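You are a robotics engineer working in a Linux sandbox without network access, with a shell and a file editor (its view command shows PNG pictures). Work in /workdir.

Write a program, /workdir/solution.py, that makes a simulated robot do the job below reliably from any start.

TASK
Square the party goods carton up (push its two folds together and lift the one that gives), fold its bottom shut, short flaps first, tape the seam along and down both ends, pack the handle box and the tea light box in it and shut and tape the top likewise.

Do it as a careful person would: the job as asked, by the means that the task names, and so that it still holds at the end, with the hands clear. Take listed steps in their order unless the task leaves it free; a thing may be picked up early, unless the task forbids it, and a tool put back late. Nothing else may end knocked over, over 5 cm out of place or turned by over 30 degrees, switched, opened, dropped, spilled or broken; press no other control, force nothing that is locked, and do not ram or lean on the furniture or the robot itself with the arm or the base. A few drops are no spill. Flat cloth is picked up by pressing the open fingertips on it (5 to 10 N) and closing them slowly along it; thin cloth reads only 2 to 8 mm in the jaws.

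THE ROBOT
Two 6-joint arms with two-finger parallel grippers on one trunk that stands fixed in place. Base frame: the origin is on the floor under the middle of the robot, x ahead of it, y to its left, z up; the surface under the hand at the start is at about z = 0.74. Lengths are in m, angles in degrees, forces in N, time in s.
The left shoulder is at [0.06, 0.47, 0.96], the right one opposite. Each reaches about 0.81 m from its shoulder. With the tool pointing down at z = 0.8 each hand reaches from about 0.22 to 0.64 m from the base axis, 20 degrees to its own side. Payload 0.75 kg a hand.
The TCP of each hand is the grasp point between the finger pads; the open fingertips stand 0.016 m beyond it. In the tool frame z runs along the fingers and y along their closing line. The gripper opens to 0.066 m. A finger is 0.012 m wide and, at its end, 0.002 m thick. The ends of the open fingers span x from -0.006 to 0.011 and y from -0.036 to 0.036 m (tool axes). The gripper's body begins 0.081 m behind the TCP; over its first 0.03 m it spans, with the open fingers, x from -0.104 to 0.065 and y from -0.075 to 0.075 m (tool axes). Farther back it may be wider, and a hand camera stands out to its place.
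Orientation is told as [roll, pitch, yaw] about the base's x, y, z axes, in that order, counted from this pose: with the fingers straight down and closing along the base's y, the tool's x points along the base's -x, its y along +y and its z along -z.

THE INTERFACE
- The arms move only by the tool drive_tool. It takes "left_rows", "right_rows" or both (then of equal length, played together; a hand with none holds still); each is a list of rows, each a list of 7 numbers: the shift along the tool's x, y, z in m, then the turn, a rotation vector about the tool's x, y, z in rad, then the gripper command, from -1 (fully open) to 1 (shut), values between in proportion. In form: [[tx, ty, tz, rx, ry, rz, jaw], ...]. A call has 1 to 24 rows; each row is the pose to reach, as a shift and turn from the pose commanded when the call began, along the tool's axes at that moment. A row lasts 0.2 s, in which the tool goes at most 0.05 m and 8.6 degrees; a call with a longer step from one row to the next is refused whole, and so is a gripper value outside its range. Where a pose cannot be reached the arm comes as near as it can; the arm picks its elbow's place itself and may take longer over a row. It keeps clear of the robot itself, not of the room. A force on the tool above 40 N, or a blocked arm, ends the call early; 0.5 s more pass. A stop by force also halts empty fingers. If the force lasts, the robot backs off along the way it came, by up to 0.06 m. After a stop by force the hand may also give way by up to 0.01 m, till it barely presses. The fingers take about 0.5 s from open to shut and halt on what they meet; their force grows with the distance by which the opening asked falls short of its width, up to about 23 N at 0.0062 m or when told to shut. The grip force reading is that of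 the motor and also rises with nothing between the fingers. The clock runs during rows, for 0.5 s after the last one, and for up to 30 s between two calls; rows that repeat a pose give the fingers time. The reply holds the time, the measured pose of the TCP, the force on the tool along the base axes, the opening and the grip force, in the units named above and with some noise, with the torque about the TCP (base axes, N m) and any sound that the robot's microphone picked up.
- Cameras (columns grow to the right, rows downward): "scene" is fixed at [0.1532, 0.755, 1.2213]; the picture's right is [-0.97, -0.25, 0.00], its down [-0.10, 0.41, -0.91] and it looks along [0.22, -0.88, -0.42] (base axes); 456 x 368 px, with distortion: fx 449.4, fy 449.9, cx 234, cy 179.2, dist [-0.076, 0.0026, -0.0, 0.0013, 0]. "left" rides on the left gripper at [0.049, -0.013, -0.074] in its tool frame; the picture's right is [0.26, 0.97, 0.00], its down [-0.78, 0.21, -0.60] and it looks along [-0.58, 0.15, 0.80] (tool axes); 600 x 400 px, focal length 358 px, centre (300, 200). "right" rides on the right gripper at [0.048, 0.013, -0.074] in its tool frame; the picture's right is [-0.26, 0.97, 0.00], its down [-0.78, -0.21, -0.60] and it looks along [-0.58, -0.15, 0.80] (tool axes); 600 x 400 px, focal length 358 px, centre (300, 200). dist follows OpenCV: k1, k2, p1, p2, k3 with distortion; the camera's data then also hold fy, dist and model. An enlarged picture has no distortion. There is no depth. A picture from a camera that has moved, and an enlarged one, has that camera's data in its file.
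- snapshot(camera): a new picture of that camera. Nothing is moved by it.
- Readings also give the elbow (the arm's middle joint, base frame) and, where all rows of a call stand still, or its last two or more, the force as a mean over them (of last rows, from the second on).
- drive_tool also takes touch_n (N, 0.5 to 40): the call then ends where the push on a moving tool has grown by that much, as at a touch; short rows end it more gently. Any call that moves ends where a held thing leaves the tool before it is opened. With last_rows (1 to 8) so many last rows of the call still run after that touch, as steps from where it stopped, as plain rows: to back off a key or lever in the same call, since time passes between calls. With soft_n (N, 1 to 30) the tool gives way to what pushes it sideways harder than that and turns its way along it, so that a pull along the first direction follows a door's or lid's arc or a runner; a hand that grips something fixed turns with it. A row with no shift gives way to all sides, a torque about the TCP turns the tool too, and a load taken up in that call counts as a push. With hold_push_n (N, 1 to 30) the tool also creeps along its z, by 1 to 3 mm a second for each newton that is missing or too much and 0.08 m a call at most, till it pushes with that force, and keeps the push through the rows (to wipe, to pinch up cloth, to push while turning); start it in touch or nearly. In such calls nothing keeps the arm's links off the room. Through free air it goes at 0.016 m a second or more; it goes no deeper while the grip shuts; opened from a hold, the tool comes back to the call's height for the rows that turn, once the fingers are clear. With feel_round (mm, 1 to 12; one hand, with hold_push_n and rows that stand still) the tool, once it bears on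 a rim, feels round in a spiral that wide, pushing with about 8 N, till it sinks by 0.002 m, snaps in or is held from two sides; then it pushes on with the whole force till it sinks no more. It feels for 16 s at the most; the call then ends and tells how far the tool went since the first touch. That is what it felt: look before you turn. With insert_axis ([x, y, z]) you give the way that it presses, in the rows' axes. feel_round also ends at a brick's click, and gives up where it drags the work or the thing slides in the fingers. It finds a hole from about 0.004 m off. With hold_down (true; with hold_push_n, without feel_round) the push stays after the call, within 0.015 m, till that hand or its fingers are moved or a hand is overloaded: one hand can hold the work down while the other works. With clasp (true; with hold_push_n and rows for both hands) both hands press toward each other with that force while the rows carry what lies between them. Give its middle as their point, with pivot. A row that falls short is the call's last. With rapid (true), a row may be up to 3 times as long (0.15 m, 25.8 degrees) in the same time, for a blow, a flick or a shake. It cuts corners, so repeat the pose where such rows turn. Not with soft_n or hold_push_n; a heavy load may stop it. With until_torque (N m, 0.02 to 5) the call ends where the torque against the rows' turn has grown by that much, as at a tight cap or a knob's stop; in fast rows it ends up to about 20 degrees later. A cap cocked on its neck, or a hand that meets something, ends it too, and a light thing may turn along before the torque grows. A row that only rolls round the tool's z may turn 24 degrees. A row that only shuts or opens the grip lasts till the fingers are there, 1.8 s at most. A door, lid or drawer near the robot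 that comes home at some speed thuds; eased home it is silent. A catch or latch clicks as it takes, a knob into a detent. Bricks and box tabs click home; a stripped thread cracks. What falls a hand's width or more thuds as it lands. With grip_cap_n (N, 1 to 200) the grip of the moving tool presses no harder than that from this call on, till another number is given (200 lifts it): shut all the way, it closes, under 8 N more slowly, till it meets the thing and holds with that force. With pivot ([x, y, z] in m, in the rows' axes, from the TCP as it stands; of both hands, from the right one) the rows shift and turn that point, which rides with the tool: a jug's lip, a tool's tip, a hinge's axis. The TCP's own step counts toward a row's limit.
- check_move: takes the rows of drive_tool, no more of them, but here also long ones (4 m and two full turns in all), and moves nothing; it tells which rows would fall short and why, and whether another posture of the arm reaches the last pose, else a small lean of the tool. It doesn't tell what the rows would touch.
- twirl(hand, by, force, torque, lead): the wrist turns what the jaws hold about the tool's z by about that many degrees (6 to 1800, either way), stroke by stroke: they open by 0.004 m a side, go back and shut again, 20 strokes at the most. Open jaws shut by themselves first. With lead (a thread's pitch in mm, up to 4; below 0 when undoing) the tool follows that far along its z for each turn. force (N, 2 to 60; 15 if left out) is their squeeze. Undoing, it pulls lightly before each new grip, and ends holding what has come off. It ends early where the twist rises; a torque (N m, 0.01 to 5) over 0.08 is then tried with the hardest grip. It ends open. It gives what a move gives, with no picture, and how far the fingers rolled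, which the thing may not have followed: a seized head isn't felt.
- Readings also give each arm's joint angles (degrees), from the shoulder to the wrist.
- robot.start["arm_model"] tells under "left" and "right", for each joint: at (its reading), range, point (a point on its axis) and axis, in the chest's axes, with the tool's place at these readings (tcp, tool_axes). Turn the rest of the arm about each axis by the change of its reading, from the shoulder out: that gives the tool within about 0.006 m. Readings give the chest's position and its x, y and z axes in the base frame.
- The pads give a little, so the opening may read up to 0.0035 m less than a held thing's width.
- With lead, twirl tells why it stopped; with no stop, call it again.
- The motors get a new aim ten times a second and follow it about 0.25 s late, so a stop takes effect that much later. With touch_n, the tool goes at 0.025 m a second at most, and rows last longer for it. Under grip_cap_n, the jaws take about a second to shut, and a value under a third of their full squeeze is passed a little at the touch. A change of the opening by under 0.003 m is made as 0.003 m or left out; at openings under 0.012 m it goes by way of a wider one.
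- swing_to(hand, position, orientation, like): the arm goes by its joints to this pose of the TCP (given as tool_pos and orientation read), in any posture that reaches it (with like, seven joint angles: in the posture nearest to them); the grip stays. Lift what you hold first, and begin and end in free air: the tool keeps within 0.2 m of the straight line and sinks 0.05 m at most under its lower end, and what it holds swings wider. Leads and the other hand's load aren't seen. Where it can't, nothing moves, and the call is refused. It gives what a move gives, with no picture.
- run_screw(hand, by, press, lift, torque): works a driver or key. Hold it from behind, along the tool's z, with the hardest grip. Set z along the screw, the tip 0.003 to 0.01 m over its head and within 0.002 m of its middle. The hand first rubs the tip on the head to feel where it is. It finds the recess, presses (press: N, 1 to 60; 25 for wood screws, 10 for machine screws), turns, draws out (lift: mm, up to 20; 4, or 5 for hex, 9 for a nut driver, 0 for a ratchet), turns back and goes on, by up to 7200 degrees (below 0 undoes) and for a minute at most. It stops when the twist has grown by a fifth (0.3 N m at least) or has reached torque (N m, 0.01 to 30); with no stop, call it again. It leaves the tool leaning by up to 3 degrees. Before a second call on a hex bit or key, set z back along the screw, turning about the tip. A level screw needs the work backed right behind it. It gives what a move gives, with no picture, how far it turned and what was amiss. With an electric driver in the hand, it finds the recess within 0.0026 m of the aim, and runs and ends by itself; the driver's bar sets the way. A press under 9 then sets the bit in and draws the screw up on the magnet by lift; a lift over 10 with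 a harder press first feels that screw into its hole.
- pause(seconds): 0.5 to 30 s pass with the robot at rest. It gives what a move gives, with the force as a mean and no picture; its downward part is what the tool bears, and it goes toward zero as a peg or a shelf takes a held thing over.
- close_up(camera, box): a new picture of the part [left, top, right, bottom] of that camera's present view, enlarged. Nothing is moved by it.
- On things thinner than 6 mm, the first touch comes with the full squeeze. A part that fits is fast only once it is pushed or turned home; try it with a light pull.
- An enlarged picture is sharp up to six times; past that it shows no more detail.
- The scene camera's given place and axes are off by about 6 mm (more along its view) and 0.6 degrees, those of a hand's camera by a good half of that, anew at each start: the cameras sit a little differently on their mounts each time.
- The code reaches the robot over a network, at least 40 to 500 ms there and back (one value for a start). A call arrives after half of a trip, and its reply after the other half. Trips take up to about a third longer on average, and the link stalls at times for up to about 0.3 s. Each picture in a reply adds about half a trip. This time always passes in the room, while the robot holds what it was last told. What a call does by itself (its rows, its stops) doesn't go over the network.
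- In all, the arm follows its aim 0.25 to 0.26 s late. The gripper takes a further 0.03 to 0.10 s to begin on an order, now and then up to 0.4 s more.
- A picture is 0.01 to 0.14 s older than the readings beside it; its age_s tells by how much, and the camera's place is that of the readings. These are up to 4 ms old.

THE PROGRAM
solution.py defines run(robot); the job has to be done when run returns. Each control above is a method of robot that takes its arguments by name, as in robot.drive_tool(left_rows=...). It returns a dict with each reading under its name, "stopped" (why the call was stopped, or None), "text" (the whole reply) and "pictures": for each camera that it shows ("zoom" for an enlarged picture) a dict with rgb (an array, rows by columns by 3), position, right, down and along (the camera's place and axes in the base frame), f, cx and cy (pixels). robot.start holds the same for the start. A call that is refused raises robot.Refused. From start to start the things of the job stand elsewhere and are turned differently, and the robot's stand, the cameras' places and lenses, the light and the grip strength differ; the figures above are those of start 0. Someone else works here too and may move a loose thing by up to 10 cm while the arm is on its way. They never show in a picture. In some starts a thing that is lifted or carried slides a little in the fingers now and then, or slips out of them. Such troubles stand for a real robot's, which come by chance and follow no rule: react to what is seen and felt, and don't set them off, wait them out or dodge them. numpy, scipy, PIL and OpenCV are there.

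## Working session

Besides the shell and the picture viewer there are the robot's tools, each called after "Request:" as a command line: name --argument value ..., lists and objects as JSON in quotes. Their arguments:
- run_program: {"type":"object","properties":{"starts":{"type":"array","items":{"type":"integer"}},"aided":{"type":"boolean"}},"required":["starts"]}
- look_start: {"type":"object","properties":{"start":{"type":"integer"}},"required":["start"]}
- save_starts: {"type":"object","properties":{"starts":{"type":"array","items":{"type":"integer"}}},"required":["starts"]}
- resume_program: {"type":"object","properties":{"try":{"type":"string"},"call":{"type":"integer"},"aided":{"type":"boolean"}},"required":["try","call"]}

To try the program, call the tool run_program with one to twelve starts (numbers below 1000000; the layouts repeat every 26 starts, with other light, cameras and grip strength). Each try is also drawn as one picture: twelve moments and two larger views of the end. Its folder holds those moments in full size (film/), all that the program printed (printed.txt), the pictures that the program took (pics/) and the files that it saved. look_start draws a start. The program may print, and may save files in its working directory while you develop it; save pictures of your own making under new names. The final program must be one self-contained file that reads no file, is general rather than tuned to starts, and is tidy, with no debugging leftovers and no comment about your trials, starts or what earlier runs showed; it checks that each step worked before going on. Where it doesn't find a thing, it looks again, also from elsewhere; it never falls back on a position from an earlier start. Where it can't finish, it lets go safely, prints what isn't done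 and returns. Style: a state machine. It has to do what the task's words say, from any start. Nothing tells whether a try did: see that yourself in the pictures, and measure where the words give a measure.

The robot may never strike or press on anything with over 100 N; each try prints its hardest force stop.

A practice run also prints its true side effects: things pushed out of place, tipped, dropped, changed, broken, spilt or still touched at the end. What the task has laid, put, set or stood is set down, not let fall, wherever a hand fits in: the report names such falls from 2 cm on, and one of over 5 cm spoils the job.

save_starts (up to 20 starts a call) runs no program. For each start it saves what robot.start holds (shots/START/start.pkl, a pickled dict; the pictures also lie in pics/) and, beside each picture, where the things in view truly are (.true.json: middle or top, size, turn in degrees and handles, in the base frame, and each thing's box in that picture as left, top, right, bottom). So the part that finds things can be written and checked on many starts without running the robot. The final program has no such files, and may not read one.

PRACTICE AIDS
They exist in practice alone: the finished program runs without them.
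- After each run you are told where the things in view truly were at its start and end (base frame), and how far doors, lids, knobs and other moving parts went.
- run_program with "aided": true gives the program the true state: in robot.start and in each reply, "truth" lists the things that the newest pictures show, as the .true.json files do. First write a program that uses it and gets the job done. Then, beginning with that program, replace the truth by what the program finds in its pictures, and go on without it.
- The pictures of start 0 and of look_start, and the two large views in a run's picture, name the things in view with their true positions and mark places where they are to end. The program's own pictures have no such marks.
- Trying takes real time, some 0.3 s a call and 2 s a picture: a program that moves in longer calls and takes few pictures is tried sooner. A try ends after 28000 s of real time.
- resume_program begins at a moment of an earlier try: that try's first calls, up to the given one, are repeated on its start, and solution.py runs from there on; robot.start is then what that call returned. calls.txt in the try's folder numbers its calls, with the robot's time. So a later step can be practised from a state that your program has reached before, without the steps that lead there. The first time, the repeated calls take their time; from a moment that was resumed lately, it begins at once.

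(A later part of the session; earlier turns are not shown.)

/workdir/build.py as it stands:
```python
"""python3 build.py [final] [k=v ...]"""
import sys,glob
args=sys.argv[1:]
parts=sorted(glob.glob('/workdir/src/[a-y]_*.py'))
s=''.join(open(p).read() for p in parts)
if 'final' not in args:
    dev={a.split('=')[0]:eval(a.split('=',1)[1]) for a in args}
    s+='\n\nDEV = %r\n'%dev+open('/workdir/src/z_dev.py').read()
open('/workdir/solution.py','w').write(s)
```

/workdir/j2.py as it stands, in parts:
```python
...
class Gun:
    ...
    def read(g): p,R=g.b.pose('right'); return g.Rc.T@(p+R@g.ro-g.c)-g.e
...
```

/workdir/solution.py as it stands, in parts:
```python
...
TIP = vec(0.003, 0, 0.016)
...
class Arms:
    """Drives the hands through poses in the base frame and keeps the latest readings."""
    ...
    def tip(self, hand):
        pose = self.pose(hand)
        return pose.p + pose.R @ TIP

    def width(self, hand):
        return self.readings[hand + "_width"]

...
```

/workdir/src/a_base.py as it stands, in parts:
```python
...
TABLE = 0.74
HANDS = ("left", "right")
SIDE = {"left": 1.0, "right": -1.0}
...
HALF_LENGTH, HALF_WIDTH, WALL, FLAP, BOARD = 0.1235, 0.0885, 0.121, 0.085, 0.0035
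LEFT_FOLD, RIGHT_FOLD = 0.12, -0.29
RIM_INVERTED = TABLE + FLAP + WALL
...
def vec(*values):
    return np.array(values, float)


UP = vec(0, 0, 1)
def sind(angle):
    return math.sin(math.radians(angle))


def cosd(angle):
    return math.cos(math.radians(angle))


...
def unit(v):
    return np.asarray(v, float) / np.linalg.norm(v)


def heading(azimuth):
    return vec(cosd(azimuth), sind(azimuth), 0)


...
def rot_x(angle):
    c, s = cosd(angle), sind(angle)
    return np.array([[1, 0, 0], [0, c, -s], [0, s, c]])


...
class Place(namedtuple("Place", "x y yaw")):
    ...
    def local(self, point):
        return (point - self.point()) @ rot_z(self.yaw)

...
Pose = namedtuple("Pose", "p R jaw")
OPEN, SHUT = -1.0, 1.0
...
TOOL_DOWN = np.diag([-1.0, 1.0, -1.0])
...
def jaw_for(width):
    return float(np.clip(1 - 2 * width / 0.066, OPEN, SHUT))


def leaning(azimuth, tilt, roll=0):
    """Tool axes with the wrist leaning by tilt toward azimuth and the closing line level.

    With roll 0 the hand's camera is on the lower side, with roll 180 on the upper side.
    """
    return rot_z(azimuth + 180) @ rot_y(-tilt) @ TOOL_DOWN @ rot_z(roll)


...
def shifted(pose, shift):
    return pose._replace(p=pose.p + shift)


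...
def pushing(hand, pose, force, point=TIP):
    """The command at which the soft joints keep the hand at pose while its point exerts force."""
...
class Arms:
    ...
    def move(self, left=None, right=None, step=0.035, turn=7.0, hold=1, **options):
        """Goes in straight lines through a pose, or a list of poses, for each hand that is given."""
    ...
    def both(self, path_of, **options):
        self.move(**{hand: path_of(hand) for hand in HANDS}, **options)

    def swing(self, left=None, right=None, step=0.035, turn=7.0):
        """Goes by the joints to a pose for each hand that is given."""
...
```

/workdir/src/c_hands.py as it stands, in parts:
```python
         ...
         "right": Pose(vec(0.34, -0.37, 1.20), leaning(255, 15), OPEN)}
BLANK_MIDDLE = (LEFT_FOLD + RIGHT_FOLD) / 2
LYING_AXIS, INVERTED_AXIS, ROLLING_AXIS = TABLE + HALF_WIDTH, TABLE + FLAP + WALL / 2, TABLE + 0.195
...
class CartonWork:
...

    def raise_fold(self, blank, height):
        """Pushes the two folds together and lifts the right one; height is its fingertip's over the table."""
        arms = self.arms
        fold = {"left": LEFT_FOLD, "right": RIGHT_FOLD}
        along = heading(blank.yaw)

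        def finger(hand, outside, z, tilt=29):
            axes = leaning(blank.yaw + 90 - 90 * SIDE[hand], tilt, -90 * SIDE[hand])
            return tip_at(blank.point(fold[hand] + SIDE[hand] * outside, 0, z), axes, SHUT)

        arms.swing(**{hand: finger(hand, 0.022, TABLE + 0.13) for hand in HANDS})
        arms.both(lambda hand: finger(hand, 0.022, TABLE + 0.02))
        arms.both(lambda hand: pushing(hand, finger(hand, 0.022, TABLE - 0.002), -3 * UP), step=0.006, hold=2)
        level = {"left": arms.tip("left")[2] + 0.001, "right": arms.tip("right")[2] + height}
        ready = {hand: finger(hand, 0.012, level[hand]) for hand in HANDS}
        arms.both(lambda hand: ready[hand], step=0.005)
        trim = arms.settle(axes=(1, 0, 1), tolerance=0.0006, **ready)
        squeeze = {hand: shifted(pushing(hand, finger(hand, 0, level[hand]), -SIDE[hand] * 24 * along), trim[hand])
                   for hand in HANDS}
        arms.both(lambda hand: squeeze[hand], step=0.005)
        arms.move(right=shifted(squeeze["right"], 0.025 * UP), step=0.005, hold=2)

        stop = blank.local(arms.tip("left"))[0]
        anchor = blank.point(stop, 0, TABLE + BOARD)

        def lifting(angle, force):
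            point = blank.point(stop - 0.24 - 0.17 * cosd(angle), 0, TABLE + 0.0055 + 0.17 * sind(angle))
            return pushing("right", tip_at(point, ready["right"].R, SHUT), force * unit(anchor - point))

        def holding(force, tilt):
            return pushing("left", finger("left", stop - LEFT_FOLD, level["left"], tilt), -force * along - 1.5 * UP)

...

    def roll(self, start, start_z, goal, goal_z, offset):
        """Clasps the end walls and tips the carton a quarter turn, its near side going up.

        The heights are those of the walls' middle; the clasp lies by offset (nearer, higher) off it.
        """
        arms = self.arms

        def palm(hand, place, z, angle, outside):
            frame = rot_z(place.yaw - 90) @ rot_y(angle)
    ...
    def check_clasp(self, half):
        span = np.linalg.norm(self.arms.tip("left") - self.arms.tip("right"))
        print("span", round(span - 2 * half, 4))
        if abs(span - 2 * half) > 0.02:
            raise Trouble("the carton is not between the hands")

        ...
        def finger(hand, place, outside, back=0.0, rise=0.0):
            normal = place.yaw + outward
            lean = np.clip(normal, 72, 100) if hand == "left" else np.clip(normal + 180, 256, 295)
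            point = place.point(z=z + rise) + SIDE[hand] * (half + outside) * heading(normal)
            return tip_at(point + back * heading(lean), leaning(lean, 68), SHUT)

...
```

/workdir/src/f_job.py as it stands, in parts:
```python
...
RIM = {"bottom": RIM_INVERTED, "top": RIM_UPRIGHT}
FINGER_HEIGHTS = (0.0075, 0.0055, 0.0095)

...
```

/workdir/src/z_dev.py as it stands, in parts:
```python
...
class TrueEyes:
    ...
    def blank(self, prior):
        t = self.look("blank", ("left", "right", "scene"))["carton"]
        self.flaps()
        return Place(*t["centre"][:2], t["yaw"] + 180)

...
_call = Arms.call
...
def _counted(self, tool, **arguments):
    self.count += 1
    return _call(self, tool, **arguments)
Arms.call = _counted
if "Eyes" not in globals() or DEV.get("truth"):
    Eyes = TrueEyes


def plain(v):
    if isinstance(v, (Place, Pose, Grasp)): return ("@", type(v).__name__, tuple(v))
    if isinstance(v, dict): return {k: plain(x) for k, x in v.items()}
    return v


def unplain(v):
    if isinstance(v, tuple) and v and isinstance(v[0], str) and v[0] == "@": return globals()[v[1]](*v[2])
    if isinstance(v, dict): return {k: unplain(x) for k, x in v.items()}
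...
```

Request:
run_program --starts '[7]' --aided true

```text
start 7: the program ran to its end; ended at 79 s after 52 calls; force stops 0; side effects: none; picture: runs/054_start7/film.png
truly, at the start (base frame, m): party goods carton middle [0.387, -0.025, 0.742], turned -90.0 degrees; handle box middle [0.359, 0.245, 0.759], turned -70.0 degrees; party goods carton inside top [0.332, -0.025, 0.828], turned -90.0 degrees; tea light box middle [0.573, 0.256, 0.758], turned 177.0 degrees; party goods carton left bottom flap middle [0.287, 0.011, 0.749], turned to 0.0 degrees (shut 90.0, open 0.0); party goods carton front bottom flap middle [0.283, -0.025, 0.742], turned to 0.0 degrees (shut 90.0, open 0.0); party goods carton back bottom flap middle [0.282, -0.194, 0.752], turned to 0.0 degrees (shut 90.0, open 0.0); party goods carton left wall middle [0.387, 0.01, 0.749], turned to 2.0 degrees (shut 90.0, open 0.0); party goods carton back wall middle [0.386, -0.195, 0.752], turned to 178.0 degrees (shut 90.0, open 0.0); party goods carton left top flap middle [0.487, 0.009, 0.749], turned to 0.0 degrees (shut 90.0, open 0.0); party goods carton front top flap middle [0.491, -0.026, 0.742], turned to 0.0 degrees (shut 90.0, open 0.0); party goods carton back top flap middle [0.49, -0.196, 0.752], turned to 0.0 degrees (shut 90.0, open 0.0)
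truly, at the end (base frame, m): party goods carton middle [0.376, -0.056, 0.742], turned -84.0 degrees; handle box middle [0.373, 0.275, 0.759], turned 1.0 degrees; party goods carton inside top [0.322, -0.061, 0.828], turned -84.0 degrees; tea light box middle [0.573, 0.256, 0.758], turned 177.0 degrees
truly, parts that move: party goods carton left bottom flap turns from 90 (shut) to 0 (open) degrees: 0 at the start, 0 to 0 on the way, 0 at the end; party goods carton front bottom flap turns from 90 (shut) to 0 (open) degrees: 0 at the start, 0 to 0 on the way, 0 at the end; party goods carton back bottom flap turns from 90 (shut) to 0 (open) degrees: 0 at the start, 0 to 0 on the way, 0 at the end; party goods carton left wall turns from 90 (shut) to 0 (open) degrees: 2 at the start, 2 to 2 on the way, 2 at the end; party goods carton back wall turns from 90 (shut) to 0 (open) degrees: 178 at the start, 178 to 178 on the way, 178 at the end; party goods carton left top flap turns from 90 (shut) to 0 (open) degrees: 0 at the start, 0 to 0 on the way, 0 at the end; party goods carton front top flap turns from 90 (shut) to 0 (open) degrees: 0 at the start, 0 to 0 on the way, 0 at the end; party goods carton back top flap turns from 90 (shut) to 0 (open) degrees: 0 at the start, 0 to 0 on the way, 0 at the end
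== [0] survey t=0
== [3] make_room t=5
park handle box Place(x=0.359, y=0.245, yaw=-70.0) Grasp(flip=0, pitch=10, roll=0, offset=0) Place(x=0.365, y=np.float64(0.27466000835941345), yaw=0)
== [24] make_room t=35
== [28] place_blank t=37
    C [0.387, -0.025, 0.742] -90.0 0 bw=178 fbf=0 ftf=0 lbf=0 ltf=0 lw=2
== [32] square_up t=40
== [48] stand_up t=74
    C [0.376, -0.056, 0.742] -84.0 0 bw=178 fbf=0 ftf=0 lbf=0 ltf=0 lw=2
TROUBLE not open [('stand_up', 839)]
left [0.3442 0.2207 1.1946] [35.7, 2.4, 0.0, 61.8, 11.0, 105.5, -40.1] [2.8, -1.4, -0.5]
right [ 0.3434 -0.3715  1.1951] [9.5, -10.8, 0.0, 76.9, 15.4, 107.7, -59.9] [1.0, 1.3, -3.7]
```

```bash
cd /workdir; python3 - <<'EOF'
s=open('/workdir/src/z_dev.py').read()
s=s.replace('''    self.count += 1
    return _call(self, tool, **arguments)
Arms.call = _counted
''','''    self.count += 1
    return _call(self, tool, **arguments)
Arms.call = _counted
_drive = Arms.drive
def _traced(self, rows, options):
    try:
        _drive(self, rows, options)
    finally:
        if os.environ.get("DRY") is None:
            where = [f for f in traceback.extract_stack() if f.filename.endswith("solution.py") and f.name not in ("run", "drive", "move", "_traced", "both", "swing", "settle", "grip")][-1]
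            f = lambda v, k=1: "(" + " ".join("%.0f" % (x * k) for x in v) + ")"
            with open("trace.txt", "a") as out:
                print("[%d] %s:%d" % (self.count, where.name, where.lineno), *["%s %s d%s F%s w%.0f" % (h[0], f(self.tip(h), 1e3), f(self.tip(h) - rows[h][-1].p - rows[h][-1].R @ TIP, 1e3), f(self.readings[h + "_wrist_force"]), self.width(h) * 1e3) for h in rows], self.readings["stopped"] or "", file=out)
Arms.drive = _traced
''')
open('/workdir/src/z_dev.py','w').write(s)
EOF
python3 build.py "resume=('054',32)" states=2; sed -n 30,50p runs/054_start7/calls.txt | cut -c1-150; cat runs/021_start7/printed.txt | head -12 | cut -c1-200
```

```text
30 40.6 s snapshot
31 40.8 s snapshot
32 41.0 s snapshot
33 44.7 s drive_tool
34 46.3 s drive_tool
35 48.5 s drive_tool
36 49.9 s drive_tool
37 51.0 s drive_tool
38 52.0 s drive_tool
39 53.0 s drive_tool
40 54.0 s drive_tool
41 57.3 s drive_tool
42 59.3 s drive_tool
43 63.0 s drive_tool
44 64.4 s drive_tool
45 67.8 s drive_tool
46 70.0 s drive_tool
47 72.7 s drive_tool
48 74.3 s drive_tool
49 78.3 s drive_tool
50 78.4 s snapshot
[3] down  l[  1 140 738] F[-2  3  4] r[   0 -307  739] F[-4 -1  4] 
[7] set  l[  0 129 739] F[-3  4  4] r[   1 -295  747] F[ 1  0 -6] 
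[8] touch  l[  5 122 738] F[-6 13  8] r[   3 -290  747] F[ 4 -7  0] 
[9] sq  l[ 14 119 738] F[-10  26  17] r[   7 -291  747] F[  5 -19   0] 
[10] lift  l[ 15 119 738] F[-9 23 16] r[   7 -289  770] F[  5 -16  -5]     C [0.398, -0.023, 0.742] -91.0 0 bbf=0 btf=0 bw=170 fbf=0 ftf=0 lbf=0 ltf=0 lw=10
[12] 50  l[ 24 122 738] F[-7 12  5] r[  11 -233  866] F[ 1 -4 -2]     C [0.404, -0.022, 0.742] -93.0 0 bbf=0 btf=0 bw=132 fbf=0 ftf=0 lbf=0 ltf=0 lw=48 rbf=-0
[14] tilt  l[ 29 121 741] F[1 4 3] r[   9 -230  868] F[ 0 -4 -1]     C [0.414, -0.021, 0.743] -95.0 1 bbf=0 btf=0 bw=131 fbf=0 ftf=0 lbf=0 ltf=0 lw=49 rbf=-0
[16] 90  l[ 24 117 741] F[1 2 1] r[   8 -121  913] F[-4 -7  2]     C [0.405, -0.026, 0.744] -97.0 1 bbf=0 btf=0 bw=89 fbf=0 ftf=0 lbf=0 ltf=0 lw=91 rbf=-0 rtf=-0
[18] back 80  l[ 23 117 741] F[0 1 1] r[   7 -149  911] F[5 3 1]     C [0.405, -0.026, 0.744] -96.0 1 bbf=0 btf=0 bw=98 fbf=0 ftf=0 lbf=0 ltf=0 lw=82 rbf=-0 rtf=-0
[20] back 70  l[ 22 117 740] F[0 1 1] r[   8 -180  902] F[6 1 0]     C [0.407, -0.026, 0.743] -95.0 1 bbf=0 btf=0 bw=109 fbf=0 ftf=0 lbf=0 ltf=0 lw=71 rbf=-0 rtf=-0
[22] back 60  l[ 22 116 741] F[0 2 1] r[   7 -206  889] F[ 6  1 -1]     C [0.407, -0.027, 0.743] -95.0 1 bbf=0 btf=0 bw=119 fbf=0 ftf=0 lbf=0 ltf=0 lw=61 rbf=-0
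[24] back 50  l[ 20 115 741] F[0 2 2] r[   6 -230  876] F[5 1 0]     C [0.407, -0.028, 0.743] -95.0 1 bbf=0 btf=0 bw=128 fbf=0 ftf=0 lbf=0 ltf=0 lw=52 rbf=-0
```

Request:
resume_program --try "054_start7" --call 32 --aided true

```text
start 7: the program ran to its end; ended at 80 s after 21 calls; force stops 0; side effects: none; picture: runs/055_start7/film.png
truly, at the start (base frame, m): party goods carton middle [0.387, -0.025, 0.742], turned -90.0 degrees; handle box middle [0.359, 0.245, 0.759], turned -70.0 degrees; party goods carton inside top [0.332, -0.025, 0.828], turned -90.0 degrees; tea light box middle [0.573, 0.256, 0.758], turned 177.0 degrees; party goods carton left bottom flap middle [0.287, 0.011, 0.749], turned to 0.0 degrees (shut 90.0, open 0.0); party goods carton front bottom flap middle [0.283, -0.025, 0.742], turned to 0.0 degrees (shut 90.0, open 0.0); party goods carton back bottom flap middle [0.282, -0.194, 0.752], turned to 0.0 degrees (shut 90.0, open 0.0); party goods carton left wall middle [0.387, 0.01, 0.749], turned to 2.0 degrees (shut 90.0, open 0.0); party goods carton back wall middle [0.386, -0.195, 0.752], turned to 178.0 degrees (shut 90.0, open 0.0); party goods carton left top flap middle [0.487, 0.009, 0.749], turned to 0.0 degrees (shut 90.0, open 0.0); party goods carton front top flap middle [0.491, -0.026, 0.742], turned to 0.0 degrees (shut 90.0, open 0.0); party goods carton back top flap middle [0.49, -0.196, 0.752], turned to 0.0 degrees (shut 90.0, open 0.0)
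truly, at the end (base frame, m): party goods carton middle [0.384, -0.026, 0.742], turned -89.0 degrees; handle box middle [0.373, 0.275, 0.759], turned 1.0 degrees; party goods carton inside top [0.33, -0.026, 0.828], turned -89.0 degrees; tea light box middle [0.573, 0.256, 0.758], turned 177.0 degrees
truly, parts that move: party goods carton left bottom flap turns from 90 (shut) to 0 (open) degrees: 0 at the start, 0 to 0 on the way, 0 at the end; party goods carton front bottom flap turns from 90 (shut) to 0 (open) degrees: 0 at the start, 0 to 0 on the way, 0 at the end; party goods carton back bottom flap turns from 90 (shut) to 0 (open) degrees: 0 at the start, 0 to 0 on the way, 0 at the end; party goods carton left wall turns from 90 (shut) to 0 (open) degrees: 2 at the start, 2 to 2 on the way, 2 at the end; party goods carton back wall turns from 90 (shut) to 0 (open) degrees: 178 at the start, 178 to 178 on the way, 178 at the end; party goods carton left top flap turns from 90 (shut) to 0 (open) degrees: 0 at the start, 0 to 0 on the way, 0 at the end; party goods carton front top flap turns from 90 (shut) to 0 (open) degrees: 0 at the start, 0 to 0 on the way, 0 at the end; party goods carton back top flap turns from 90 (shut) to 0 (open) degrees: 0 at the start, 0 to 0 on the way, 0 at the end
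== [33] square_up t=42
== [49] stand_up t=75
    C [0.384, -0.026, 0.742] -89.0 0 bw=178 fbf=0 ftf=0 lbf=0 ltf=0 lw=2
TROUBLE not open [('stand_up', 839)]
left [0.344  0.2198 1.1938] [35.9, 2.4, 0.0, 61.9, 10.8, 105.4, -40.1] [-0.3, 0.1, -5.1]
right [ 0.3428 -0.3714  1.1949] [9.6, -10.8, 0.0, 76.8, 15.2, 107.8, -59.7] [0.7, 0.6, -3.8]
```

```bash
cd /workdir; cat runs/055_start7/trace.txt
```

```text
[34] raise_fold:367 l (390 118 874) d(3 1 4) F(2 -1 4) w0 r (388 -335 875) d(1 2 5) F(0 -1 3) w0 
[35] raise_fold:368 l (390 114 767) d(3 -3 7) F(1 -1 3) w0 r (388 -335 766) d(1 2 6) F(2 -0 3) w0 
[36] raise_fold:369 l (388 116 741) d(3 -3 6) F(0 0 3) w0 r (385 -334 739) d(-1 3 3) F(-2 -0 3) w0 
[37] raise_fold:372 l (388 108 744) d(1 1 3) F(-5 4 3) w0 r (382 -326 741) d(-5 1 -6) F(1 -0 -6) w0 
[38] raise_fold:373 l (386 106 742) d(0 -1 3) F(-4 2 3) w0 r (386 -325 747) d(-6 2 -6) F(-0 0 -6) w0 
[39] raise_fold:373 l (387 106 740) d(-0 -1 2) F(-4 4 4) w0 r (387 -324 748) d(-5 3 -5) F(-0 0 -5) w0 
[40] raise_fold:373 l (387 106 740) d(-0 -1 0) F(-5 4 2) w0 r (387 -324 748) d(-5 3 -4) F(-1 0 -2) w0 
[41] raise_fold:373 l (387 106 740) d(-0 -1 -1) F(-4 4 0) w0 r (388 -324 748) d(-3 3 -2) F(-0 -0 -2) w0 
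[42] raise_fold:376 l (357 61 750) d(-2 4 -4) F(-1 3 -0) w0 r (375 -282 751) d(-4 1 -3) F(-1 1 -3) w0 
[43] raise_fold:377 r (375 -281 773) d(-3 1 -5) F(2 0 -5) w0 
[44] raise_fold:389 l (374 45 748) d(2 1 2) F(-5 5 1) w0 r (378 -278 869) d(-4 1 -6) F(0 0 -5) w0 
[45] raise_fold:391 l (384 49 747) d(4 -5 5) F(1 -1 2) w0 
[46] raise_fold:392 r (379 -104 899) d(-2 -1 2) F(-5 -4 1) w0 
[47] raise_fold:393 r (388 -193 909) d(1 1 -6) F(7 4 -2) w0 
[48] raise_fold:394 l (382 131 807) d(2 -3 -5) F(6 -4 -6) w0 r (387 -271 981) d(-0 3 -4) F(6 2 -2) w0 
[49] raise_fold:396 l (378 134 933) d(-1 -0 -9) F(-0 1 -6) w0 
[50] watch:776 l (344 219 1178) d(4 -0 -6) F(-0 0 -5) w66 r (343 -370 1179) d(3 -1 -5) F(1 1 -4) w66 
```

```bash
cd /workdir; python3 - <<'EOF'
s=open('/workdir/src/c_hands.py').read()
old=s[s.index("        squeeze = {hand: shifted(pushing"):s.index("        stop = blank.local")]
s=s.replace(old,'''        down = {"left": 0.4 * UP, "right": 0 * UP}
        arms.both(lambda hand: [shifted(pushing(hand, finger(hand, -0.006, level[hand]),
                                                -force * (SIDE[hand] * along + down[hand])), trim[hand])
                                for force in (0, 20)], step=0.005)
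        arms.move(right=shifted(arms.command["right"], 0.025 * UP), step=0.005, hold=2)

''')
s=s.replace("-force * along - 1.5 * UP)","-force * along - (0.4 * force + 2) * UP)")
open('/workdir/src/c_hands.py','w').write(s)
EOF
python3 build.py "resume=('054',32)"
```

```text
(no output)
```

Request:
resume_program --try "054_start7" --call 32 --aided true

```text
start 7: the program ran to its end; ended at 80 s after 21 calls; force stops 0; side effects: none; picture: runs/056_start7/film.png
truly, at the start (base frame, m): party goods carton middle [0.387, -0.025, 0.742], turned -90.0 degrees; handle box middle [0.359, 0.245, 0.759], turned -70.0 degrees; party goods carton inside top [0.332, -0.025, 0.828], turned -90.0 degrees; tea light box middle [0.573, 0.256, 0.758], turned 177.0 degrees; party goods carton left bottom flap middle [0.287, 0.011, 0.749], turned to 0.0 degrees (shut 90.0, open 0.0); party goods carton front bottom flap middle [0.283, -0.025, 0.742], turned to 0.0 degrees (shut 90.0, open 0.0); party goods carton back bottom flap middle [0.282, -0.194, 0.752], turned to 0.0 degrees (shut 90.0, open 0.0); party goods carton left wall middle [0.387, 0.01, 0.749], turned to 2.0 degrees (shut 90.0, open 0.0); party goods carton back wall middle [0.386, -0.195, 0.752], turned to 178.0 degrees (shut 90.0, open 0.0); party goods carton left top flap middle [0.487, 0.009, 0.749], turned to 0.0 degrees (shut 90.0, open 0.0); party goods carton front top flap middle [0.491, -0.026, 0.742], turned to 0.0 degrees (shut 90.0, open 0.0); party goods carton back top flap middle [0.49, -0.196, 0.752], turned to 0.0 degrees (shut 90.0, open 0.0)
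truly, at the end (base frame, m): party goods carton middle [0.391, -0.068, 0.742], turned -91.0 degrees; handle box middle [0.373, 0.275, 0.759], turned 1.0 degrees; party goods carton inside top [0.337, -0.067, 0.828], turned -91.0 degrees; tea light box middle [0.573, 0.256, 0.758], turned 177.0 degrees
truly, parts that move: party goods carton left bottom flap turns from 90 (shut) to 0 (open) degrees: 0 at the start, 0 to 0 on the way, 0 at the end; party goods carton front bottom flap turns from 90 (shut) to 0 (open) degrees: 0 at the start, 0 to 0 on the way, 0 at the end; party goods carton back bottom flap turns from 90 (shut) to 0 (open) degrees: 0 at the start, 0 to 0 on the way, 0 at the end; party goods carton left wall turns from 90 (shut) to 0 (open) degrees: 2 at the start, 2 to 2 on the way, 2 at the end; party goods carton back wall turns from 90 (shut) to 0 (open) degrees: 178 at the start, 178 to 178 on the way, 178 at the end; party goods carton left top flap turns from 90 (shut) to 0 (open) degrees: 0 at the start, 0 to 0 on the way, 0 at the end; party goods carton front top flap turns from 90 (shut) to 0 (open) degrees: 0 at the start, 0 to 0 on the way, 0 at the end; party goods carton back top flap turns from 90 (shut) to 0 (open) degrees: 0 at the start, 0 to 0 on the way, 0 at the end
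== [33] square_up t=42
== [49] stand_up t=75
    C [0.391, -0.068, 0.742] -91.0 0 bw=178 fbf=0 ftf=0 lbf=0 ltf=0 lw=2
TROUBLE not open [('stand_up', 840)]
left [0.3443 0.22   1.194 ] [35.8, 2.6, 0.0, 61.6, 10.9, 105.7, -40.0] [0.2, -0.2, -5.8]
right [ 0.3432 -0.3716  1.1941] [9.4, -10.7, 0.0, 77.0, 15.5, 107.7, -59.7] [0.9, 1.1, -3.6]
```

```bash
cd /workdir; head -50 runs/056_start7/trace.txt
```

```text
[34] raise_fold:367 l (390 118 874) d(3 1 4) F(2 -1 4) w0 r (388 -335 875) d(1 2 5) F(0 -1 3) w0 
[35] raise_fold:368 l (390 114 767) d(3 -3 7) F(1 -1 3) w0 r (388 -335 766) d(1 2 6) F(2 -0 3) w0 
[36] raise_fold:369 l (388 116 741) d(3 -3 6) F(0 0 3) w0 r (385 -334 739) d(-1 3 3) F(-2 -0 3) w0 
[37] raise_fold:372 l (388 108 744) d(1 1 3) F(-5 4 3) w0 r (382 -326 741) d(-5 1 -6) F(1 -0 -6) w0 
[38] raise_fold:373 l (386 106 742) d(0 -1 3) F(-4 2 3) w0 r (386 -325 748) d(-5 2 -5) F(-0 0 -5) w0 
[39] raise_fold:373 l (387 106 740) d(-0 -1 2) F(-4 3 3) w0 r (387 -325 748) d(-5 2 -4) F(0 -0 -4) w0 
[40] raise_fold:373 l (387 106 740) d(-0 -1 1) F(-4 4 2) w0 r (387 -324 749) d(-5 3 -3) F(0 -0 -2) w0 
[41] raise_fold:373 l (387 107 740) d(-0 -0 -0) F(-4 3 0) w0 r (388 -324 749) d(-4 3 -1) F(-1 -2 -2) w0 
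[42] raise_fold:375 l (361 64 743) d(2 2 2) F(-5 6 3) w0 r (379 -280 752) d(-2 2 -1) F(0 -1 -1) w0 
[43] raise_fold:378 r (378 -280 773) d(-3 2 -5) F(2 1 -5) w0 
[44] raise_fold:390 l (372 51 744) d(3 1 5) F(-4 6 5) w0 r (378 -275 869) d(-4 1 -6) F(1 -0 -6) w0 
[45] raise_fold:392 l (383 54 743) d(5 -5 5) F(2 -2 2) w0 
[46] raise_fold:393 r (379 -101 898) d(-2 -1 2) F(-5 -5 1) w0 
[47] raise_fold:394 r (388 -190 909) d(1 1 -6) F(6 4 -3) w0 
[48] raise_fold:395 l (380 136 804) d(2 -3 -5) F(6 -4 -7) w0 r (387 -268 981) d(0 2 -4) F(5 3 -1) w0 
[49] raise_fold:397 l (377 138 930) d(-1 -0 -9) F(-1 1 -5) w0 
[50] watch:777 l (344 219 1178) d(4 0 -6) F(0 -0 -6) w66 r (343 -370 1178) d(3 -1 -6) F(1 1 -4) w66 
```

```bash
cd /workdir; for r in 012 013 014 015 016 017 018 019 020; do echo "=== $r"; grep -n "frame(\|Rx(\|for " runs/${r}_*/solution.py | cut -c1-170 | head -5; cut -c1-175 runs/${r}_*/printed.txt | grep -v "set \|down " | head -9; done
```

```text
=== 012
7:    RL=Rx(-18)@R0; RR=Rx(18)@R0; o=V(0,0,0.016)
11:    for z in (0.745,0.738):
13:    for d in (0,0.01,0.02):
15:    for z2 in (0.75,0.76,0.77,0.79):
17:    for d2 in (0.03,0.04,0.05,0.06):
[1] l p(385 124 868) dp(-2 4 3) F(-4 4 2) T(0.1 0.2 -0.1) w0.0 q(41 24 97 17 49 31) 
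[1] r p(390 -338 872) dp(3 2 7) F(-0 0 2) T(-0.1 0.1 0.1) w0.0 q(12 8 120 24 50 -4) 
[2] l p(390 118 778) dp(3 -2 7) F(1 -1 3) T(0.2 0.2 -0.1) w0.0 q(41 35 98 23 37 24) 
[2] r p(389 -337 774) dp(2 3 4) F(2 -0 4) T(0.0 0.1 0.1) w0.0 q(12 23 124 35 34 -18) 
[3] l p(389 118 765) dp(2 -2 5) F(0 -1 3) T(0.2 0.2 -0.1) w0.0 q(41 36 98 24 35 23) 
[3] r p(388 -336 763) dp(2 3 3) F(-1 -0 4) T(0.0 0.2 0.1) w0.0 q(12 25 124 36 33 -19) 
[4] l p(389 119 758) dp(2 -1 5) F(-1 0 4) T(0.1 0.2 -0.1) w0.0 q(41 37 98 24 34 23) 
[4] r p(388 -336 756) dp(1 4 2) F(-0 -0 3) T(0.0 0.2 0.1) w0.0 q(12 26 124 37 32 -21) 
[5] l p(389 102 754) dp(2 2 1) F(-7 7 3) T(-0.1 -0.1 0.1) w0.0 q(43 39 95 23 35 26) 
=== 013
=== 014
7:    RL=Rx(-35)@R0; oL=V(0.003,0,0.016)
8:    RR=frame((0,cd(45),-sd(45)),y=(-1,0,0)); oR=V(0.009,0,0.016)
12:    for z in (0.745,0.738,0.733):
14:    for d in (0,0.015,0.03,0.04):
17:    for z2 in (0.76,0.78):
[1] l p(392 124 869) dp(2 -0 6) F(0 0 3) T(0.0 0.2 -0.2) w0.0 q(35 22 106 46 40 2) 
[1] r p(386 -348 869) dp(-2 2 1) F(-6 1 0) T(-0.1 -0.1 -0.1) w0.0 q(-4 14 125 56 60 -132) 
[2] l p(392 123 774) dp(2 -1 6) F(-1 0 3) T(-0.0 0.2 -0.2) w0.0 q(35 35 107 63 32 -19) 
[2] r p(385 -346 775) dp(-2 4 2) F(-4 -1 4) T(0.1 0.1 0.1) w0.0 q(-4 31 125 66 52 -149) 
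[3] l p(391 124 762) dp(1 -0 4) F(-2 2 3) T(-0.1 0.1 -0.2) w0.0 q(35 36 107 65 32 -21) 
[3] r p(386 -346 765) dp(-1 4 2) F(-3 -0 4) T(0.1 0.1 0.1) w0.0 q(-3 33 125 67 51 -151) 
[4] l p(392 124 759) dp(2 -0 8) F(-6 6 13) T(1.0 0.3 -0.0) w0.0 q(35 37 107 66 31 -22) 
[4] r p(386 -346 757) dp(-2 4 2) F(-4 -0 4) T(0.1 0.1 0.1) w0.0 q(-3 34 125 68 51 -152) 
[5] l p(395 124 760) dp(5 -1 14) F(-9 9 23) T(2.0 0.5 0.2) w0.0 q(35 37 107 67 31 -22) 
=== 015
7:    RL=Rc@Rx(-40)@R0; oL=V(0.003,0,0.016)
8:    RR=Rc@Rx(40)@R0; oR=V(0.003,0,0.016)
12:        for h,of in (('left',oL),('right',oR)):
18:    for z in (0.745,0.738,0.731):
20:    for zr in (0.735,0.746,0.749,0.752,0.755):
0.735 0.005  l [  1.9 118.2 737.6] F[-4.  9.  7.] r [  11.3 -283.1  754. ] F[ 4. -1. 16.] 2.0 [0.443, -0.074, 0.746] 
0.735 0.025  l [  4.6 113.6 740.6] F[ 0. -2. -1.] r [  11.3 -287.8  755.6] F[-5.  1.  1.] 2.0 [0.447, -0.083, 0.746] stopped in row 4 (left hand): the force on the tool passed
0.735 0.040  l [  8.1 104.7 738.9] F[-1.  4.  6.] r [  10.9 -288.7  754.7] F[-5.  1.  1.] 2.0 [0.451, -0.086, 0.746] stopped in row 8 (left hand): the force on the tool passed
0.746 0.005  l [  0.8 114.9 738.8] F[-3.  5.  3.] r [   7.4 -290.4  754.6] F[11. -5.  6.] 2.0 [0.452, -0.087, 0.746] 
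0.746 0.025  l [  5.2 102.2 738.7] F[-8. 25. 17.] r [   6.1 -291.   754.7] F[  6. -11.   9.] 2.0 [0.453, -0.087, 0.746] 
0.746 0.040  l [  7.6  99.9 739.4] F[0. 2. 4.] r [   5.7 -291.8  755.2] F[-6.  2.  1.] 2.0 [0.456, -0.09, 0.746] stopped in row 3 (left hand): the force on the tool passed its
0.749 0.005  l [  0.4 117.8 738.6] F[-3.  6.  4.] r [   5.8 -292.2  754.6] F[ 8. -6.  6.] 2.0 [0.456, -0.09, 0.746] 
0.749 0.025  l [  4.7 102.2 738.5] F[-8. 26. 18.] r [   4.3 -289.8  754.7] F[  5. -10.   8.] 2.0 [0.456, -0.087, 0.746] 
0.749 0.040  l [  6.3  99.8 739.3] F[-0.  3.  6.] r [   4.  -290.   755.1] F[-5.  2.  2.] 2.0 [0.458, -0.089, 0.746] stopped in row 3 (left hand): the force on the tool passed
=== 016
7:    RL=Rc@Rx(-28)@R0; oL=V(0.003,0,0.016)
8:    RR=Rc@Rx(28)@R0; oR=V(0.003,0,0.016)
12:        for h,of in (('left',oL),('right',oR)):
20:    for z in (0.738,0.731):
22:    for zr in (0.743,0.747,0.75,0.753):
0.743 0.020  l [ -1 113 742] F[ 3 -2  0] r [   2 -303  743] F[0 0 1] 2.0 [0.335, 0.012, 0.742] stopped in row 5 (right hand):
0.743 0.042  l [ 11 116 743] F[ 5 -1 -1] r [   2 -292  743] F[-1  0  2] 2.0 [0.345, 0.015, 0.742] stopped in row 8 (right hand):
0.747 0.020  l [  6 119 739] F[-7 19  7] r [   4 -289  744] F[ -6 -20  10] 2.0 [0.354, 0.015, 0.742] 
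0.747 0.042  l [ 17 121 739] F[ 4 -2  0] r [   7 -288  743] F[2 0 0] 2.0 [0.363, 0.016, 0.742] stopped in row 5 (right hand):
0.750 0.020  l [  6 121 740] F[-8 20  8] r [   4 -288  748] F[ -8 -19  10] 2.0 [0.367, 0.016, 0.742] 
0.750 0.042  l [ 21 124 739] F[ 5 -1  1] r [   7 -285  748] F[ 1 -2  2] 2.0 [0.378, 0.017, 0.742] stopped in row 5 (right hand):
0.753 0.020  l [  8 122 739] F[-7 17  5] r [   5 -287  751] F[ -5 -18   5] 2.8 [0.387, 0.012, 0.742] 
0.753 0.042  l [ 26 123 739] F[2 0 2] r [  14 -286  749] F[ 0 -1 -1] 2.0 [0.403, 0.011, 0.742] stopped in row 7 (right hand):
=== 017
7:    RL=Rc@Rx(-28)@R0; oL=V(0.003,0,0.016)
8:    RR=Rc@Rx(28)@R0; oR=V(0.003,0,0.016)
12:        for h,of in (('left',oL),('right',oR)):
5 sq  l [  3 106 741] F[-4  9  4] r [   0 -306  745] F[  4 -10   6] 2.0 [0.446, -0.084, 0.742] 0 
7 lift  l [  5 106 741] F[-5 16  8] r [  -2 -305  754] F[  7 -12  -5] 2.0 [0.447, -0.083, 0.744] 1 
9 lift  l [  5 106 741] F[-5 16  8] r [  -2 -304  774] F[  6 -13  -4] 2.0 [0.447, -0.083, 0.75] 4 
11 lift  l [  5 106 741] F[-5 15  9] r [  -1 -302  795] F[  5 -16  -4] 2.0 [0.447, -0.082, 0.756] 7 
13 lift  l [  6 106 741] F[-4 16  9] r [   1 -298  816] F[  7 -18  -2] 2.0 [0.448, -0.081, 0.762] 10 
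=== 018
7:    RT={'left':Rc@Rx(-35)@R0,'right':Rc@Rx(30)@R0}; o=V(0.003,0,0.016)
12:        for h,t in (('left',l),('right',r)):
17:        for h in RT: s+=' %s %s F%s'%(h[0],np.round(tip(h)*1e3,1),np.round(Rc.T@b.F(h)).astype(int))
26:    z0={h:tip(h)[2] for h in RT}
27:    for dl,dr in ((0.001,0.0075),(0.001,0.0055),(0.001,0.0095)):
9 touch  l [  6.2 114.8 739.7] F[-3 12  7] r [   0.1 -299.   756. ] F[ 11 -10   0] 2.0 0
11 sq  l [ 16.5 102.4 740.2] F[-5 25 15] r [  -5.3 -309.8  757.4] F[  8 -20  -4] 3.2 0
13 lift  l [ 17.  101.1 739.9] F[-3 19 12] r [  -5.5 -307.8  781.2] F[  4 -15  -4] 11.2 0
=== 019
7:    RT={h:b.cmd[h][1] for h in SH}; o=V(0.003,0,0.016)
9:    C={h:Rc.T@(b.cmd[h][0]+RT[h]@o-c) for h in SH}
12:        for h,t in (('left',l),('right',r)):
17:        for h in RT: s+=' %s %s F%s'%(h[0],np.round(tip(h)*1e3,1),np.round(Rc.T@b.F(h)).astype(int))
25:    for th,ov in ((20,0.02),(35,0.015),(50,0.012),(70,0.012),(90,0.012),(105,0.012)):
15 0  l [  2.2 119.7 740.2] F[-3 19 11] r [   0.9 -289.9  781.6] F[  6 -16  -4] 11.3 0 [0.456, -0.087, 0.742] -75.0
{'left': array([-0.0211,  0.1076,  0.7369]), 'right': array([ 0.0021, -0.2416,  0.792 ])}
17 20  l [ 20.7 112.2 740.2] F[-4 19 10] r [  -4.3 -293.6  791. ] F[  1 -12  -4] 14.7 0 [0.459, -0.093, 0.742] -76.0
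19 35  l [ 20.7 111.7 740.2] F[4 4 7] r [  -2.3 -278.2  830.9] F[  0 -10  -3] 29.2 0 [0.46, -0.094, 0.742] -76.0
21 50  l [ 19.4 112.5 740.2] F[6 0 4] r [   1.6 -252.8  865.1] F[-1 -9  2] 43.8 0 [0.462, -0.093, 0.742] -75.0
23 70  l [ 19.3 112.7 740.2] F[6 0 2] r [   4.2 -194.6  905.9] F[-3 -7  9] 68.3 0 [0.463, -0.094, 0.742] -75.0
25 90  l [ 19.3 112.8 740.2] F[4 4 4] r [   8.9 -144.6  918.6] F[-11 -11   9] 86.6 0 [0.466, -0.096, 0.743] -74.0
27 105  l [ 19.1 113.  740.3] F[3 4 3] r [  10.1 -105.4  902.9] F[ -9 -12   0] 129.5 4 [0.483, -0.167, 0.763] -77.0
29 off  l [ 19.  112.9 740.4] F[5 2 2] r [   2.8 -109.7  898.3] F[9 0 1] 124.7 5 [0.478, -0.156, 0.752] -76.0
=== 020
6:    c,Rc=cframe(b); fr=(c,Rc)
14:    for top in (145,155,165):
15:        b.go(right=[P(t,-0.012) for t in range(80,top+1,5)],step=0.015,hold=1); rep(b,top,['right'],fr=fr)
16:        b.go(right=[P(t,-0.008) for t in range(top,89,-5)],step=0.015); rep(b,'back',['right'],fr=fr)
18:        c,_=cframe(b)
[41] drag  r[ -80 -143  892] F[ 9 -1  0]     C [0.457, -0.122, 0.742] -77.0 0 bbf=0 btf=-0 bw=126 fbf=0 ftf=1 lbf=0 ltf=0 lw=54 rw=54
[43] 145  r[-80  46 836] F[-6 -4  2]     C [0.448, -0.019, 0.742] -85.0 0 bbf=0 btf=-0 bw=150 fbf=0 ftf=1 lbf=0 ltf=0 lw=30 rw=30
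[45] back  r[-79 -88 904] F[ 8  1 -2]     C [0.448, -0.019, 0.742] -85.0 0 bbf=0 btf=-0 bw=142 fbf=0 ftf=1 lbf=0 ltf=0 lw=38 rw=38
[47] off  r[-83 -88 939] F[ 3  1 -4]     C [0.448, -0.019, 0.742] -85.0 0 bbf=0 btf=-0 bw=142 fbf=0 ftf=1 lbf=0 ltf=0 lw=38 rw=38
[51] 155  r[  7 213 818] F[-11  -9   4]     C [0.434, -0.01, 0.742] -78.0 0 bbf=0 btf=-0 bw=143 fbf=0 ftf=1 lbf=0 ltf=0 lw=37 rw=37
[53] back  r[  5  57 896] F[13  5 -1]     C [0.434, -0.01, 0.742] -78.0 0 bbf=0 btf=-0 bw=143 fbf=0 ftf=1 lbf=0 ltf=0 lw=37 rw=37
[55] off  r[  4  58 932] F[ 3  2 -4]     C [0.434, -0.01, 0.742] -78.0 0 bbf=0 btf=-0 bw=143 fbf=0 ftf=1 lbf=0 ltf=0 lw=37 rw=37
Traceback (most recent call last):
```

```bash
cd /workdir; python3 - <<'EOF'
s=open('/workdir/src/c_hands.py').read()
old=s[s.index("    def raise_fold("):s.index("    def roll(")]
new='''    def raise_fold(self, blank, opening):
        """Pushes the two folds together and lifts the right one, till the carton lies open on its side.

        That fold gives only when its upper layer is pushed. So the right hand, leaning outward,
        stands on its outer finger, and the opening sets the height of the inner one.
        """
        arms = self.arms
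        along = heading(blank.yaw)
        jaws = {"left": SHUT, "right": jaw_for(opening)}
        axes = {hand: leaning(blank.yaw + 90 - 90 * SIDE[hand], 29, -90 * SIDE[hand]) for hand in HANDS}
        inner = {"left": TIP, "right": TIP + vec(0, opening / 2, 0)}
        standing = {"left": TABLE, "right": TABLE + opening * sind(29)}

        def finger(hand, point, force=0 * UP):
            return pushing(hand, Pose(point - axes[hand] @ inner[hand], axes[hand], jaws[hand]), force)

        def at_fold(hand, outside, rise, inward=0.0, down=0.0):
            point = blank.point(FOLDS[hand] + SIDE[hand] * outside, 0, standing[hand] + rise)
            return finger(hand, point, -inward * SIDE[hand] * along - down * UP)

        arms.swing(**{hand: at_fold(hand, 0.022, 0.13) for hand in HANDS})
        arms.both(lambda hand: at_fold(hand, 0.022, 0.02))
        arms.both(lambda hand: at_fold(hand, 0.022, 0, down=8), step=0.006)
        arms.both(lambda hand: at_fold(hand, -0.006, 0, down=8), step=0.005)
        arms.both(lambda hand: at_fold(hand, -0.006, 0, inward=20, down=8), step=0.005)
        self.check_clasp((FOLDS["left"] - FOLDS["right"]) / 2)
        arms.move(right=at_fold("right", -0.006, 0.025, inward=20), step=0.005, hold=2)

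        anchor = blank.point(blank.local(arms.tip("left"))[0], 0, TABLE)

        def lifting(angle, force):
            point = anchor - (0.24 + 0.17 * cosd(angle)) * along + (0.006 + 0.17 * sind(angle)) * UP
            return finger("right", point, force * unit(anchor - point))

        arms.move(left=finger("left", anchor, -11 * along - 6 * UP), step=0.01,
                  right=[lifting(20, 17), lifting(30, 13), lifting(40, 9), lifting(50, 7)])
        axes["left"] = leaning(blank.yaw, 45, -90)
        arms.move(left=finger("left", anchor, -5 * along - 3 * UP), step=0.01)
        arms.move(right=[lifting(angle, 5) for angle in range(55, 116, 5)], step=0.015)
        arms.move(right=[lifting(angle, 0) for angle in range(110, 80, -5)], step=0.015)
        arms.both(lambda hand: [shifted(arms.command[hand], SIDE[hand] * out * along + rise * UP)
                                for out, rise in ((0.01, 0.03), (0.08, 0.07))], step=0.015)
        arms.move(left=shifted(arms.command["left"], 0.13 * UP))

'''
s=s.replace(old,new).replace("BLANK_MIDDLE = (LEFT_FOLD + RIGHT_FOLD) / 2",'BLANK_MIDDLE = sum(FOLDS.values()) / 2')
s=s.replace("if abs(span - 2 * half) > 0.02:","if abs(span - 2 * half) > 0.025:")
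open('/workdir/src/c_hands.py','w').write(s)
s=open('/workdir/src/a_base.py').read()
s=s.replace("LEFT_FOLD, RIGHT_FOLD = 0.12, -0.29",'FOLDS = {"left": 0.12, "right": -0.29}')
open('/workdir/src/a_base.py','w').write(s)
s=open('/workdir/src/f_job.py').read()
s=s.replace("FINGER_HEIGHTS = (0.0075, 0.0055, 0.0095)","OPENINGS = (0.020, 0.0165, 0.0235)").replace("FINGER_HEIGHTS","OPENINGS")
open('/workdir/src/f_job.py','w').write(s)
EOF
cat > /tmp/t.py <<'EOF'
exec(open('/workdir/src/a_base.py').read())
print(leaning(270,29,90).round(2), (rot_x(29)@TOOL_DOWN).round(2), leaning(90,29,-90).round(2))
EOF
python3 /tmp/t.py; python3 build.py "resume=('054',32)"; python3 dry2.py 7
```

```text
[[-1.    0.    0.  ]
 [ 0.    0.87  0.48]
 [-0.    0.48 -0.87]] [[-1.    0.    0.  ]
 [ 0.    0.87  0.48]
 [ 0.    0.48 -0.87]] [[-1.    0.   -0.  ]
 [ 0.    0.87 -0.48]
 [-0.   -0.48 -0.87]]
7 t=738 == [282] finish t=728
     tight right [('turn_for_taping', 865), ('steer_to', 860), ('steer', 454), ('_traced', 1035)]
```

Request:
resume_program --try "054_start7" --call 32 --aided true

```text
start 7: the program ran to its end; ended at 89 s after 22 calls; force stops 0; side effects: parcel right is still touched; parcel left is still touched; picture: runs/057_start7/film.png
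truly, at the start (base frame, m): party goods carton middle [0.387, -0.025, 0.742], turned -90.0 degrees; handle box middle [0.359, 0.245, 0.759], turned -70.0 degrees; party goods carton inside top [0.332, -0.025, 0.828], turned -90.0 degrees; tea light box middle [0.573, 0.256, 0.758], turned 177.0 degrees; party goods carton left bottom flap middle [0.287, 0.011, 0.749], turned to 0.0 degrees (shut 90.0, open 0.0); party goods carton front bottom flap middle [0.283, -0.025, 0.742], turned to 0.0 degrees (shut 90.0, open 0.0); party goods carton back bottom flap middle [0.282, -0.194, 0.752], turned to 0.0 degrees (shut 90.0, open 0.0); party goods carton left wall middle [0.387, 0.01, 0.749], turned to 2.0 degrees (shut 90.0, open 0.0); party goods carton back wall middle [0.386, -0.195, 0.752], turned to 178.0 degrees (shut 90.0, open 0.0); party goods carton left top flap middle [0.487, 0.009, 0.749], turned to 0.0 degrees (shut 90.0, open 0.0); party goods carton front top flap middle [0.491, -0.026, 0.742], turned to 0.0 degrees (shut 90.0, open 0.0); party goods carton back top flap middle [0.49, -0.196, 0.752], turned to 0.0 degrees (shut 90.0, open 0.0)
truly, at the end (base frame, m): party goods carton middle [0.404, -0.052, 0.799], turned -76.0 degrees; handle box middle [0.373, 0.275, 0.759], turned 1.0 degrees; party goods carton inside top [0.341, -0.025, 0.875], turned -76.0 degrees; tea light box middle [0.573, 0.256, 0.758], turned 177.0 degrees; party goods carton left wall middle [0.383, 0.035, 0.826], turned to 48.6 degrees (shut 90.0, open 0.0); party goods carton right bottom flap middle [0.337, -0.197, 0.94], turned to -0.0 degrees (shut 90.0, open 0.0); party goods carton left bottom flap middle [0.286, 0.011, 0.826], turned to 0.0 degrees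 (shut 90.0, open 0.0); party goods carton right wall middle [0.434, -0.174, 0.941], turned to 48.6 degrees (shut 90.0, open 0.0); party goods carton left top flap middle [0.48, 0.058, 0.826], turned to 0.0 degrees (shut 90.0, open 0.0); party goods carton back bottom flap middle [0.312, -0.112, 0.968], turned to 0.0 degrees (shut 90.0, open 0.0); party goods carton front bottom flap middle [0.303, -0.077, 0.799], turned to 0.1 degrees (shut 90.0, open 0.0); party goods carton back wall middle [0.413, -0.087, 0.968], turned to 131.4 degrees (shut 90.0, open 0.0); party goods carton front top flap middle [0.505, -0.027, 0.799], turned to 0.2 degrees (shut 90.0, open 0.0); party goods carton right top flap middle [0.531, -0.15, 0.94], turned to -0.0 degrees (shut 90.0, open 0.0); party goods carton back top flap middle [0.514, -0.062, 0.968], turned to 0.0 degrees (shut 90.0, open 0.0); blue tape gun middle [0.438, -0.541, 0.769], turned -3.0 degrees
truly, parts that move: party goods carton left bottom flap turns from 90 (shut) to 0 (open) degrees: 0 at the start, 0 to 0 on the way, 0 at the end; party goods carton front bottom flap turns from 90 (shut) to 0 (open) degrees: 0 at the start, 0 to 0.1 on the way, 0.1 at the end; party goods carton back bottom flap turns from 90 (shut) to 0 (open) degrees: 0 at the start, 0 to 0 on the way, 0 at the end; party goods carton left wall turns from 90 (shut) to 0 (open) degrees: 2 at the start, 2 to 135 on the way, 48.6 at the end; party goods carton back wall turns from 90 (shut) to 0 (open) degrees: 178 at the start, 45 to 178 on the way, 131.4 at the end; party goods carton left top flap turns from 90 (shut) to 0 (open) degrees: 0 at the start, 0 to 0 on the way, 0 at the end; party goods carton front top flap turns from 90 (shut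) to 0 (open) degrees: 0 at the start, 0 to 0.2 on the way, 0.2 at the end; party goods carton back top flap turns from 90 (shut) to 0 (open) degrees: 0 at the start, 0 to 0 on the way, 0 at the end
== [33] square_up t=42
span 0.0087
== [45] stand_up t=71
    C [0.384, -0.054, 0.742] -89.0 0 bbf=0 btf=0 bw=107 fbf=0 ftf=0 lbf=0 ltf=0 lw=73 rbf=-0 rtf=-0 rw=73
span -0.0527
TROUBLE the carton is not between the hands [('stand_up', 843), ('roll', 420)]
left [0.348  0.0326 0.8629] [50.6, 28.0, 0.0, 121.9, 154.5, 39.9, -37.8] [-3.8, 5.9, 1.8]
right [ 0.3612 -0.1918  0.8559] [23.6, 21.5, 0.0, 139.9, 125.4, 55.4, -33.7] [-2.7, -3.3, -0.8]
```

```bash
cd /workdir; head -50 runs/057_start7/trace.txt
```

```text
[34] raise_fold:377 l (389 117 874) d(2 0 4) F(2 -1 4) w0 r (387 -344 880) d(0 2 5) F(0 -0 3) w20 
[35] raise_fold:378 l (390 114 767) d(3 -3 7) F(1 -1 3) w0 r (388 -343 771) d(1 2 6) F(2 -0 3) w20 
[36] raise_fold:379 l (386 118 738) d(4 -3 7) F(0 2 6) w0 r (384 -343 744) d(1 3 3) F(-1 0 3) w20 
[37] raise_fold:380 l (393 105 738) d(11 12 7) F(-10 16 16) w0 r (381 -317 742) d(-1 2 2) F(-4 -3 4) w19 
[38] raise_fold:381 l (394 101 738) d(36 39 -3) F(-5 25 9) w0 r (384 -318 742) d(11 -26 -0) F(-4 -20 7) w16 
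[39] raise_fold:383 r (385 -316 765) d(8 -26 -7) F(1 -16 -5) w16 
[40] raise_fold:391 l (394 100 738) d(22 14 -1) F(8 4 1) w0 r (385 -260 866) d(4 -10 -4) F(0 -5 -2) w19 
[41] raise_fold:394 l (389 97 740) d(9 4 2) F(2 3 1) w0 
[42] raise_fold:395 r (393 -91 891) d(12 -18 -0) F(-6 -13 1) w18 
[43] raise_fold:396 r (390 -161 910) d(3 3 -0) F(7 4 3) w20 
[44] raise_fold:397 l (380 173 804) d(0 -1 -5) F(6 -4 -6) w0 r (389 -242 976) d(2 2 -4) F(8 3 -0) w20 
[45] raise_fold:399 l (380 173 932) d(0 -1 -7) F(0 -1 -5) w0 
[46] watch:779 l (342 216 1179) d(2 -3 -5) F(0 0 -4) w66 r (341 -368 1177) d(1 1 -6) F(2 1 -3) w66 
[50] roll:416 l (368 96 1076) d(1 -3 -4) F(7 -4 0) w66 r (381 -273 1061) d(0 0 -2) F(5 1 0) w66 
[51] roll:416 l (385 122 1041) d(4 -2 -2) F(7 -4 -1) w66 r (388 -281 1043) d(0 2 -1) F(7 0 -1) w66 
[52] roll:417 l (383 98 848) d(1 4 0) F(-4 2 4) w66 r (387 -253 849) d(-1 -1 2) F(-2 -1 3) w66 
[53] roll:418 l (384 57 848) d(2 2 1) F(-4 5 3) w66 r (385 -212 851) d(-2 0 3) F(-4 -2 4) w66 
[54] roll:419 l (352 17 859) d(2 3 1) F(-4 6 2) w66 r (364 -176 852) d(1 -3 1) F(-3 -3 -1) w66 
```

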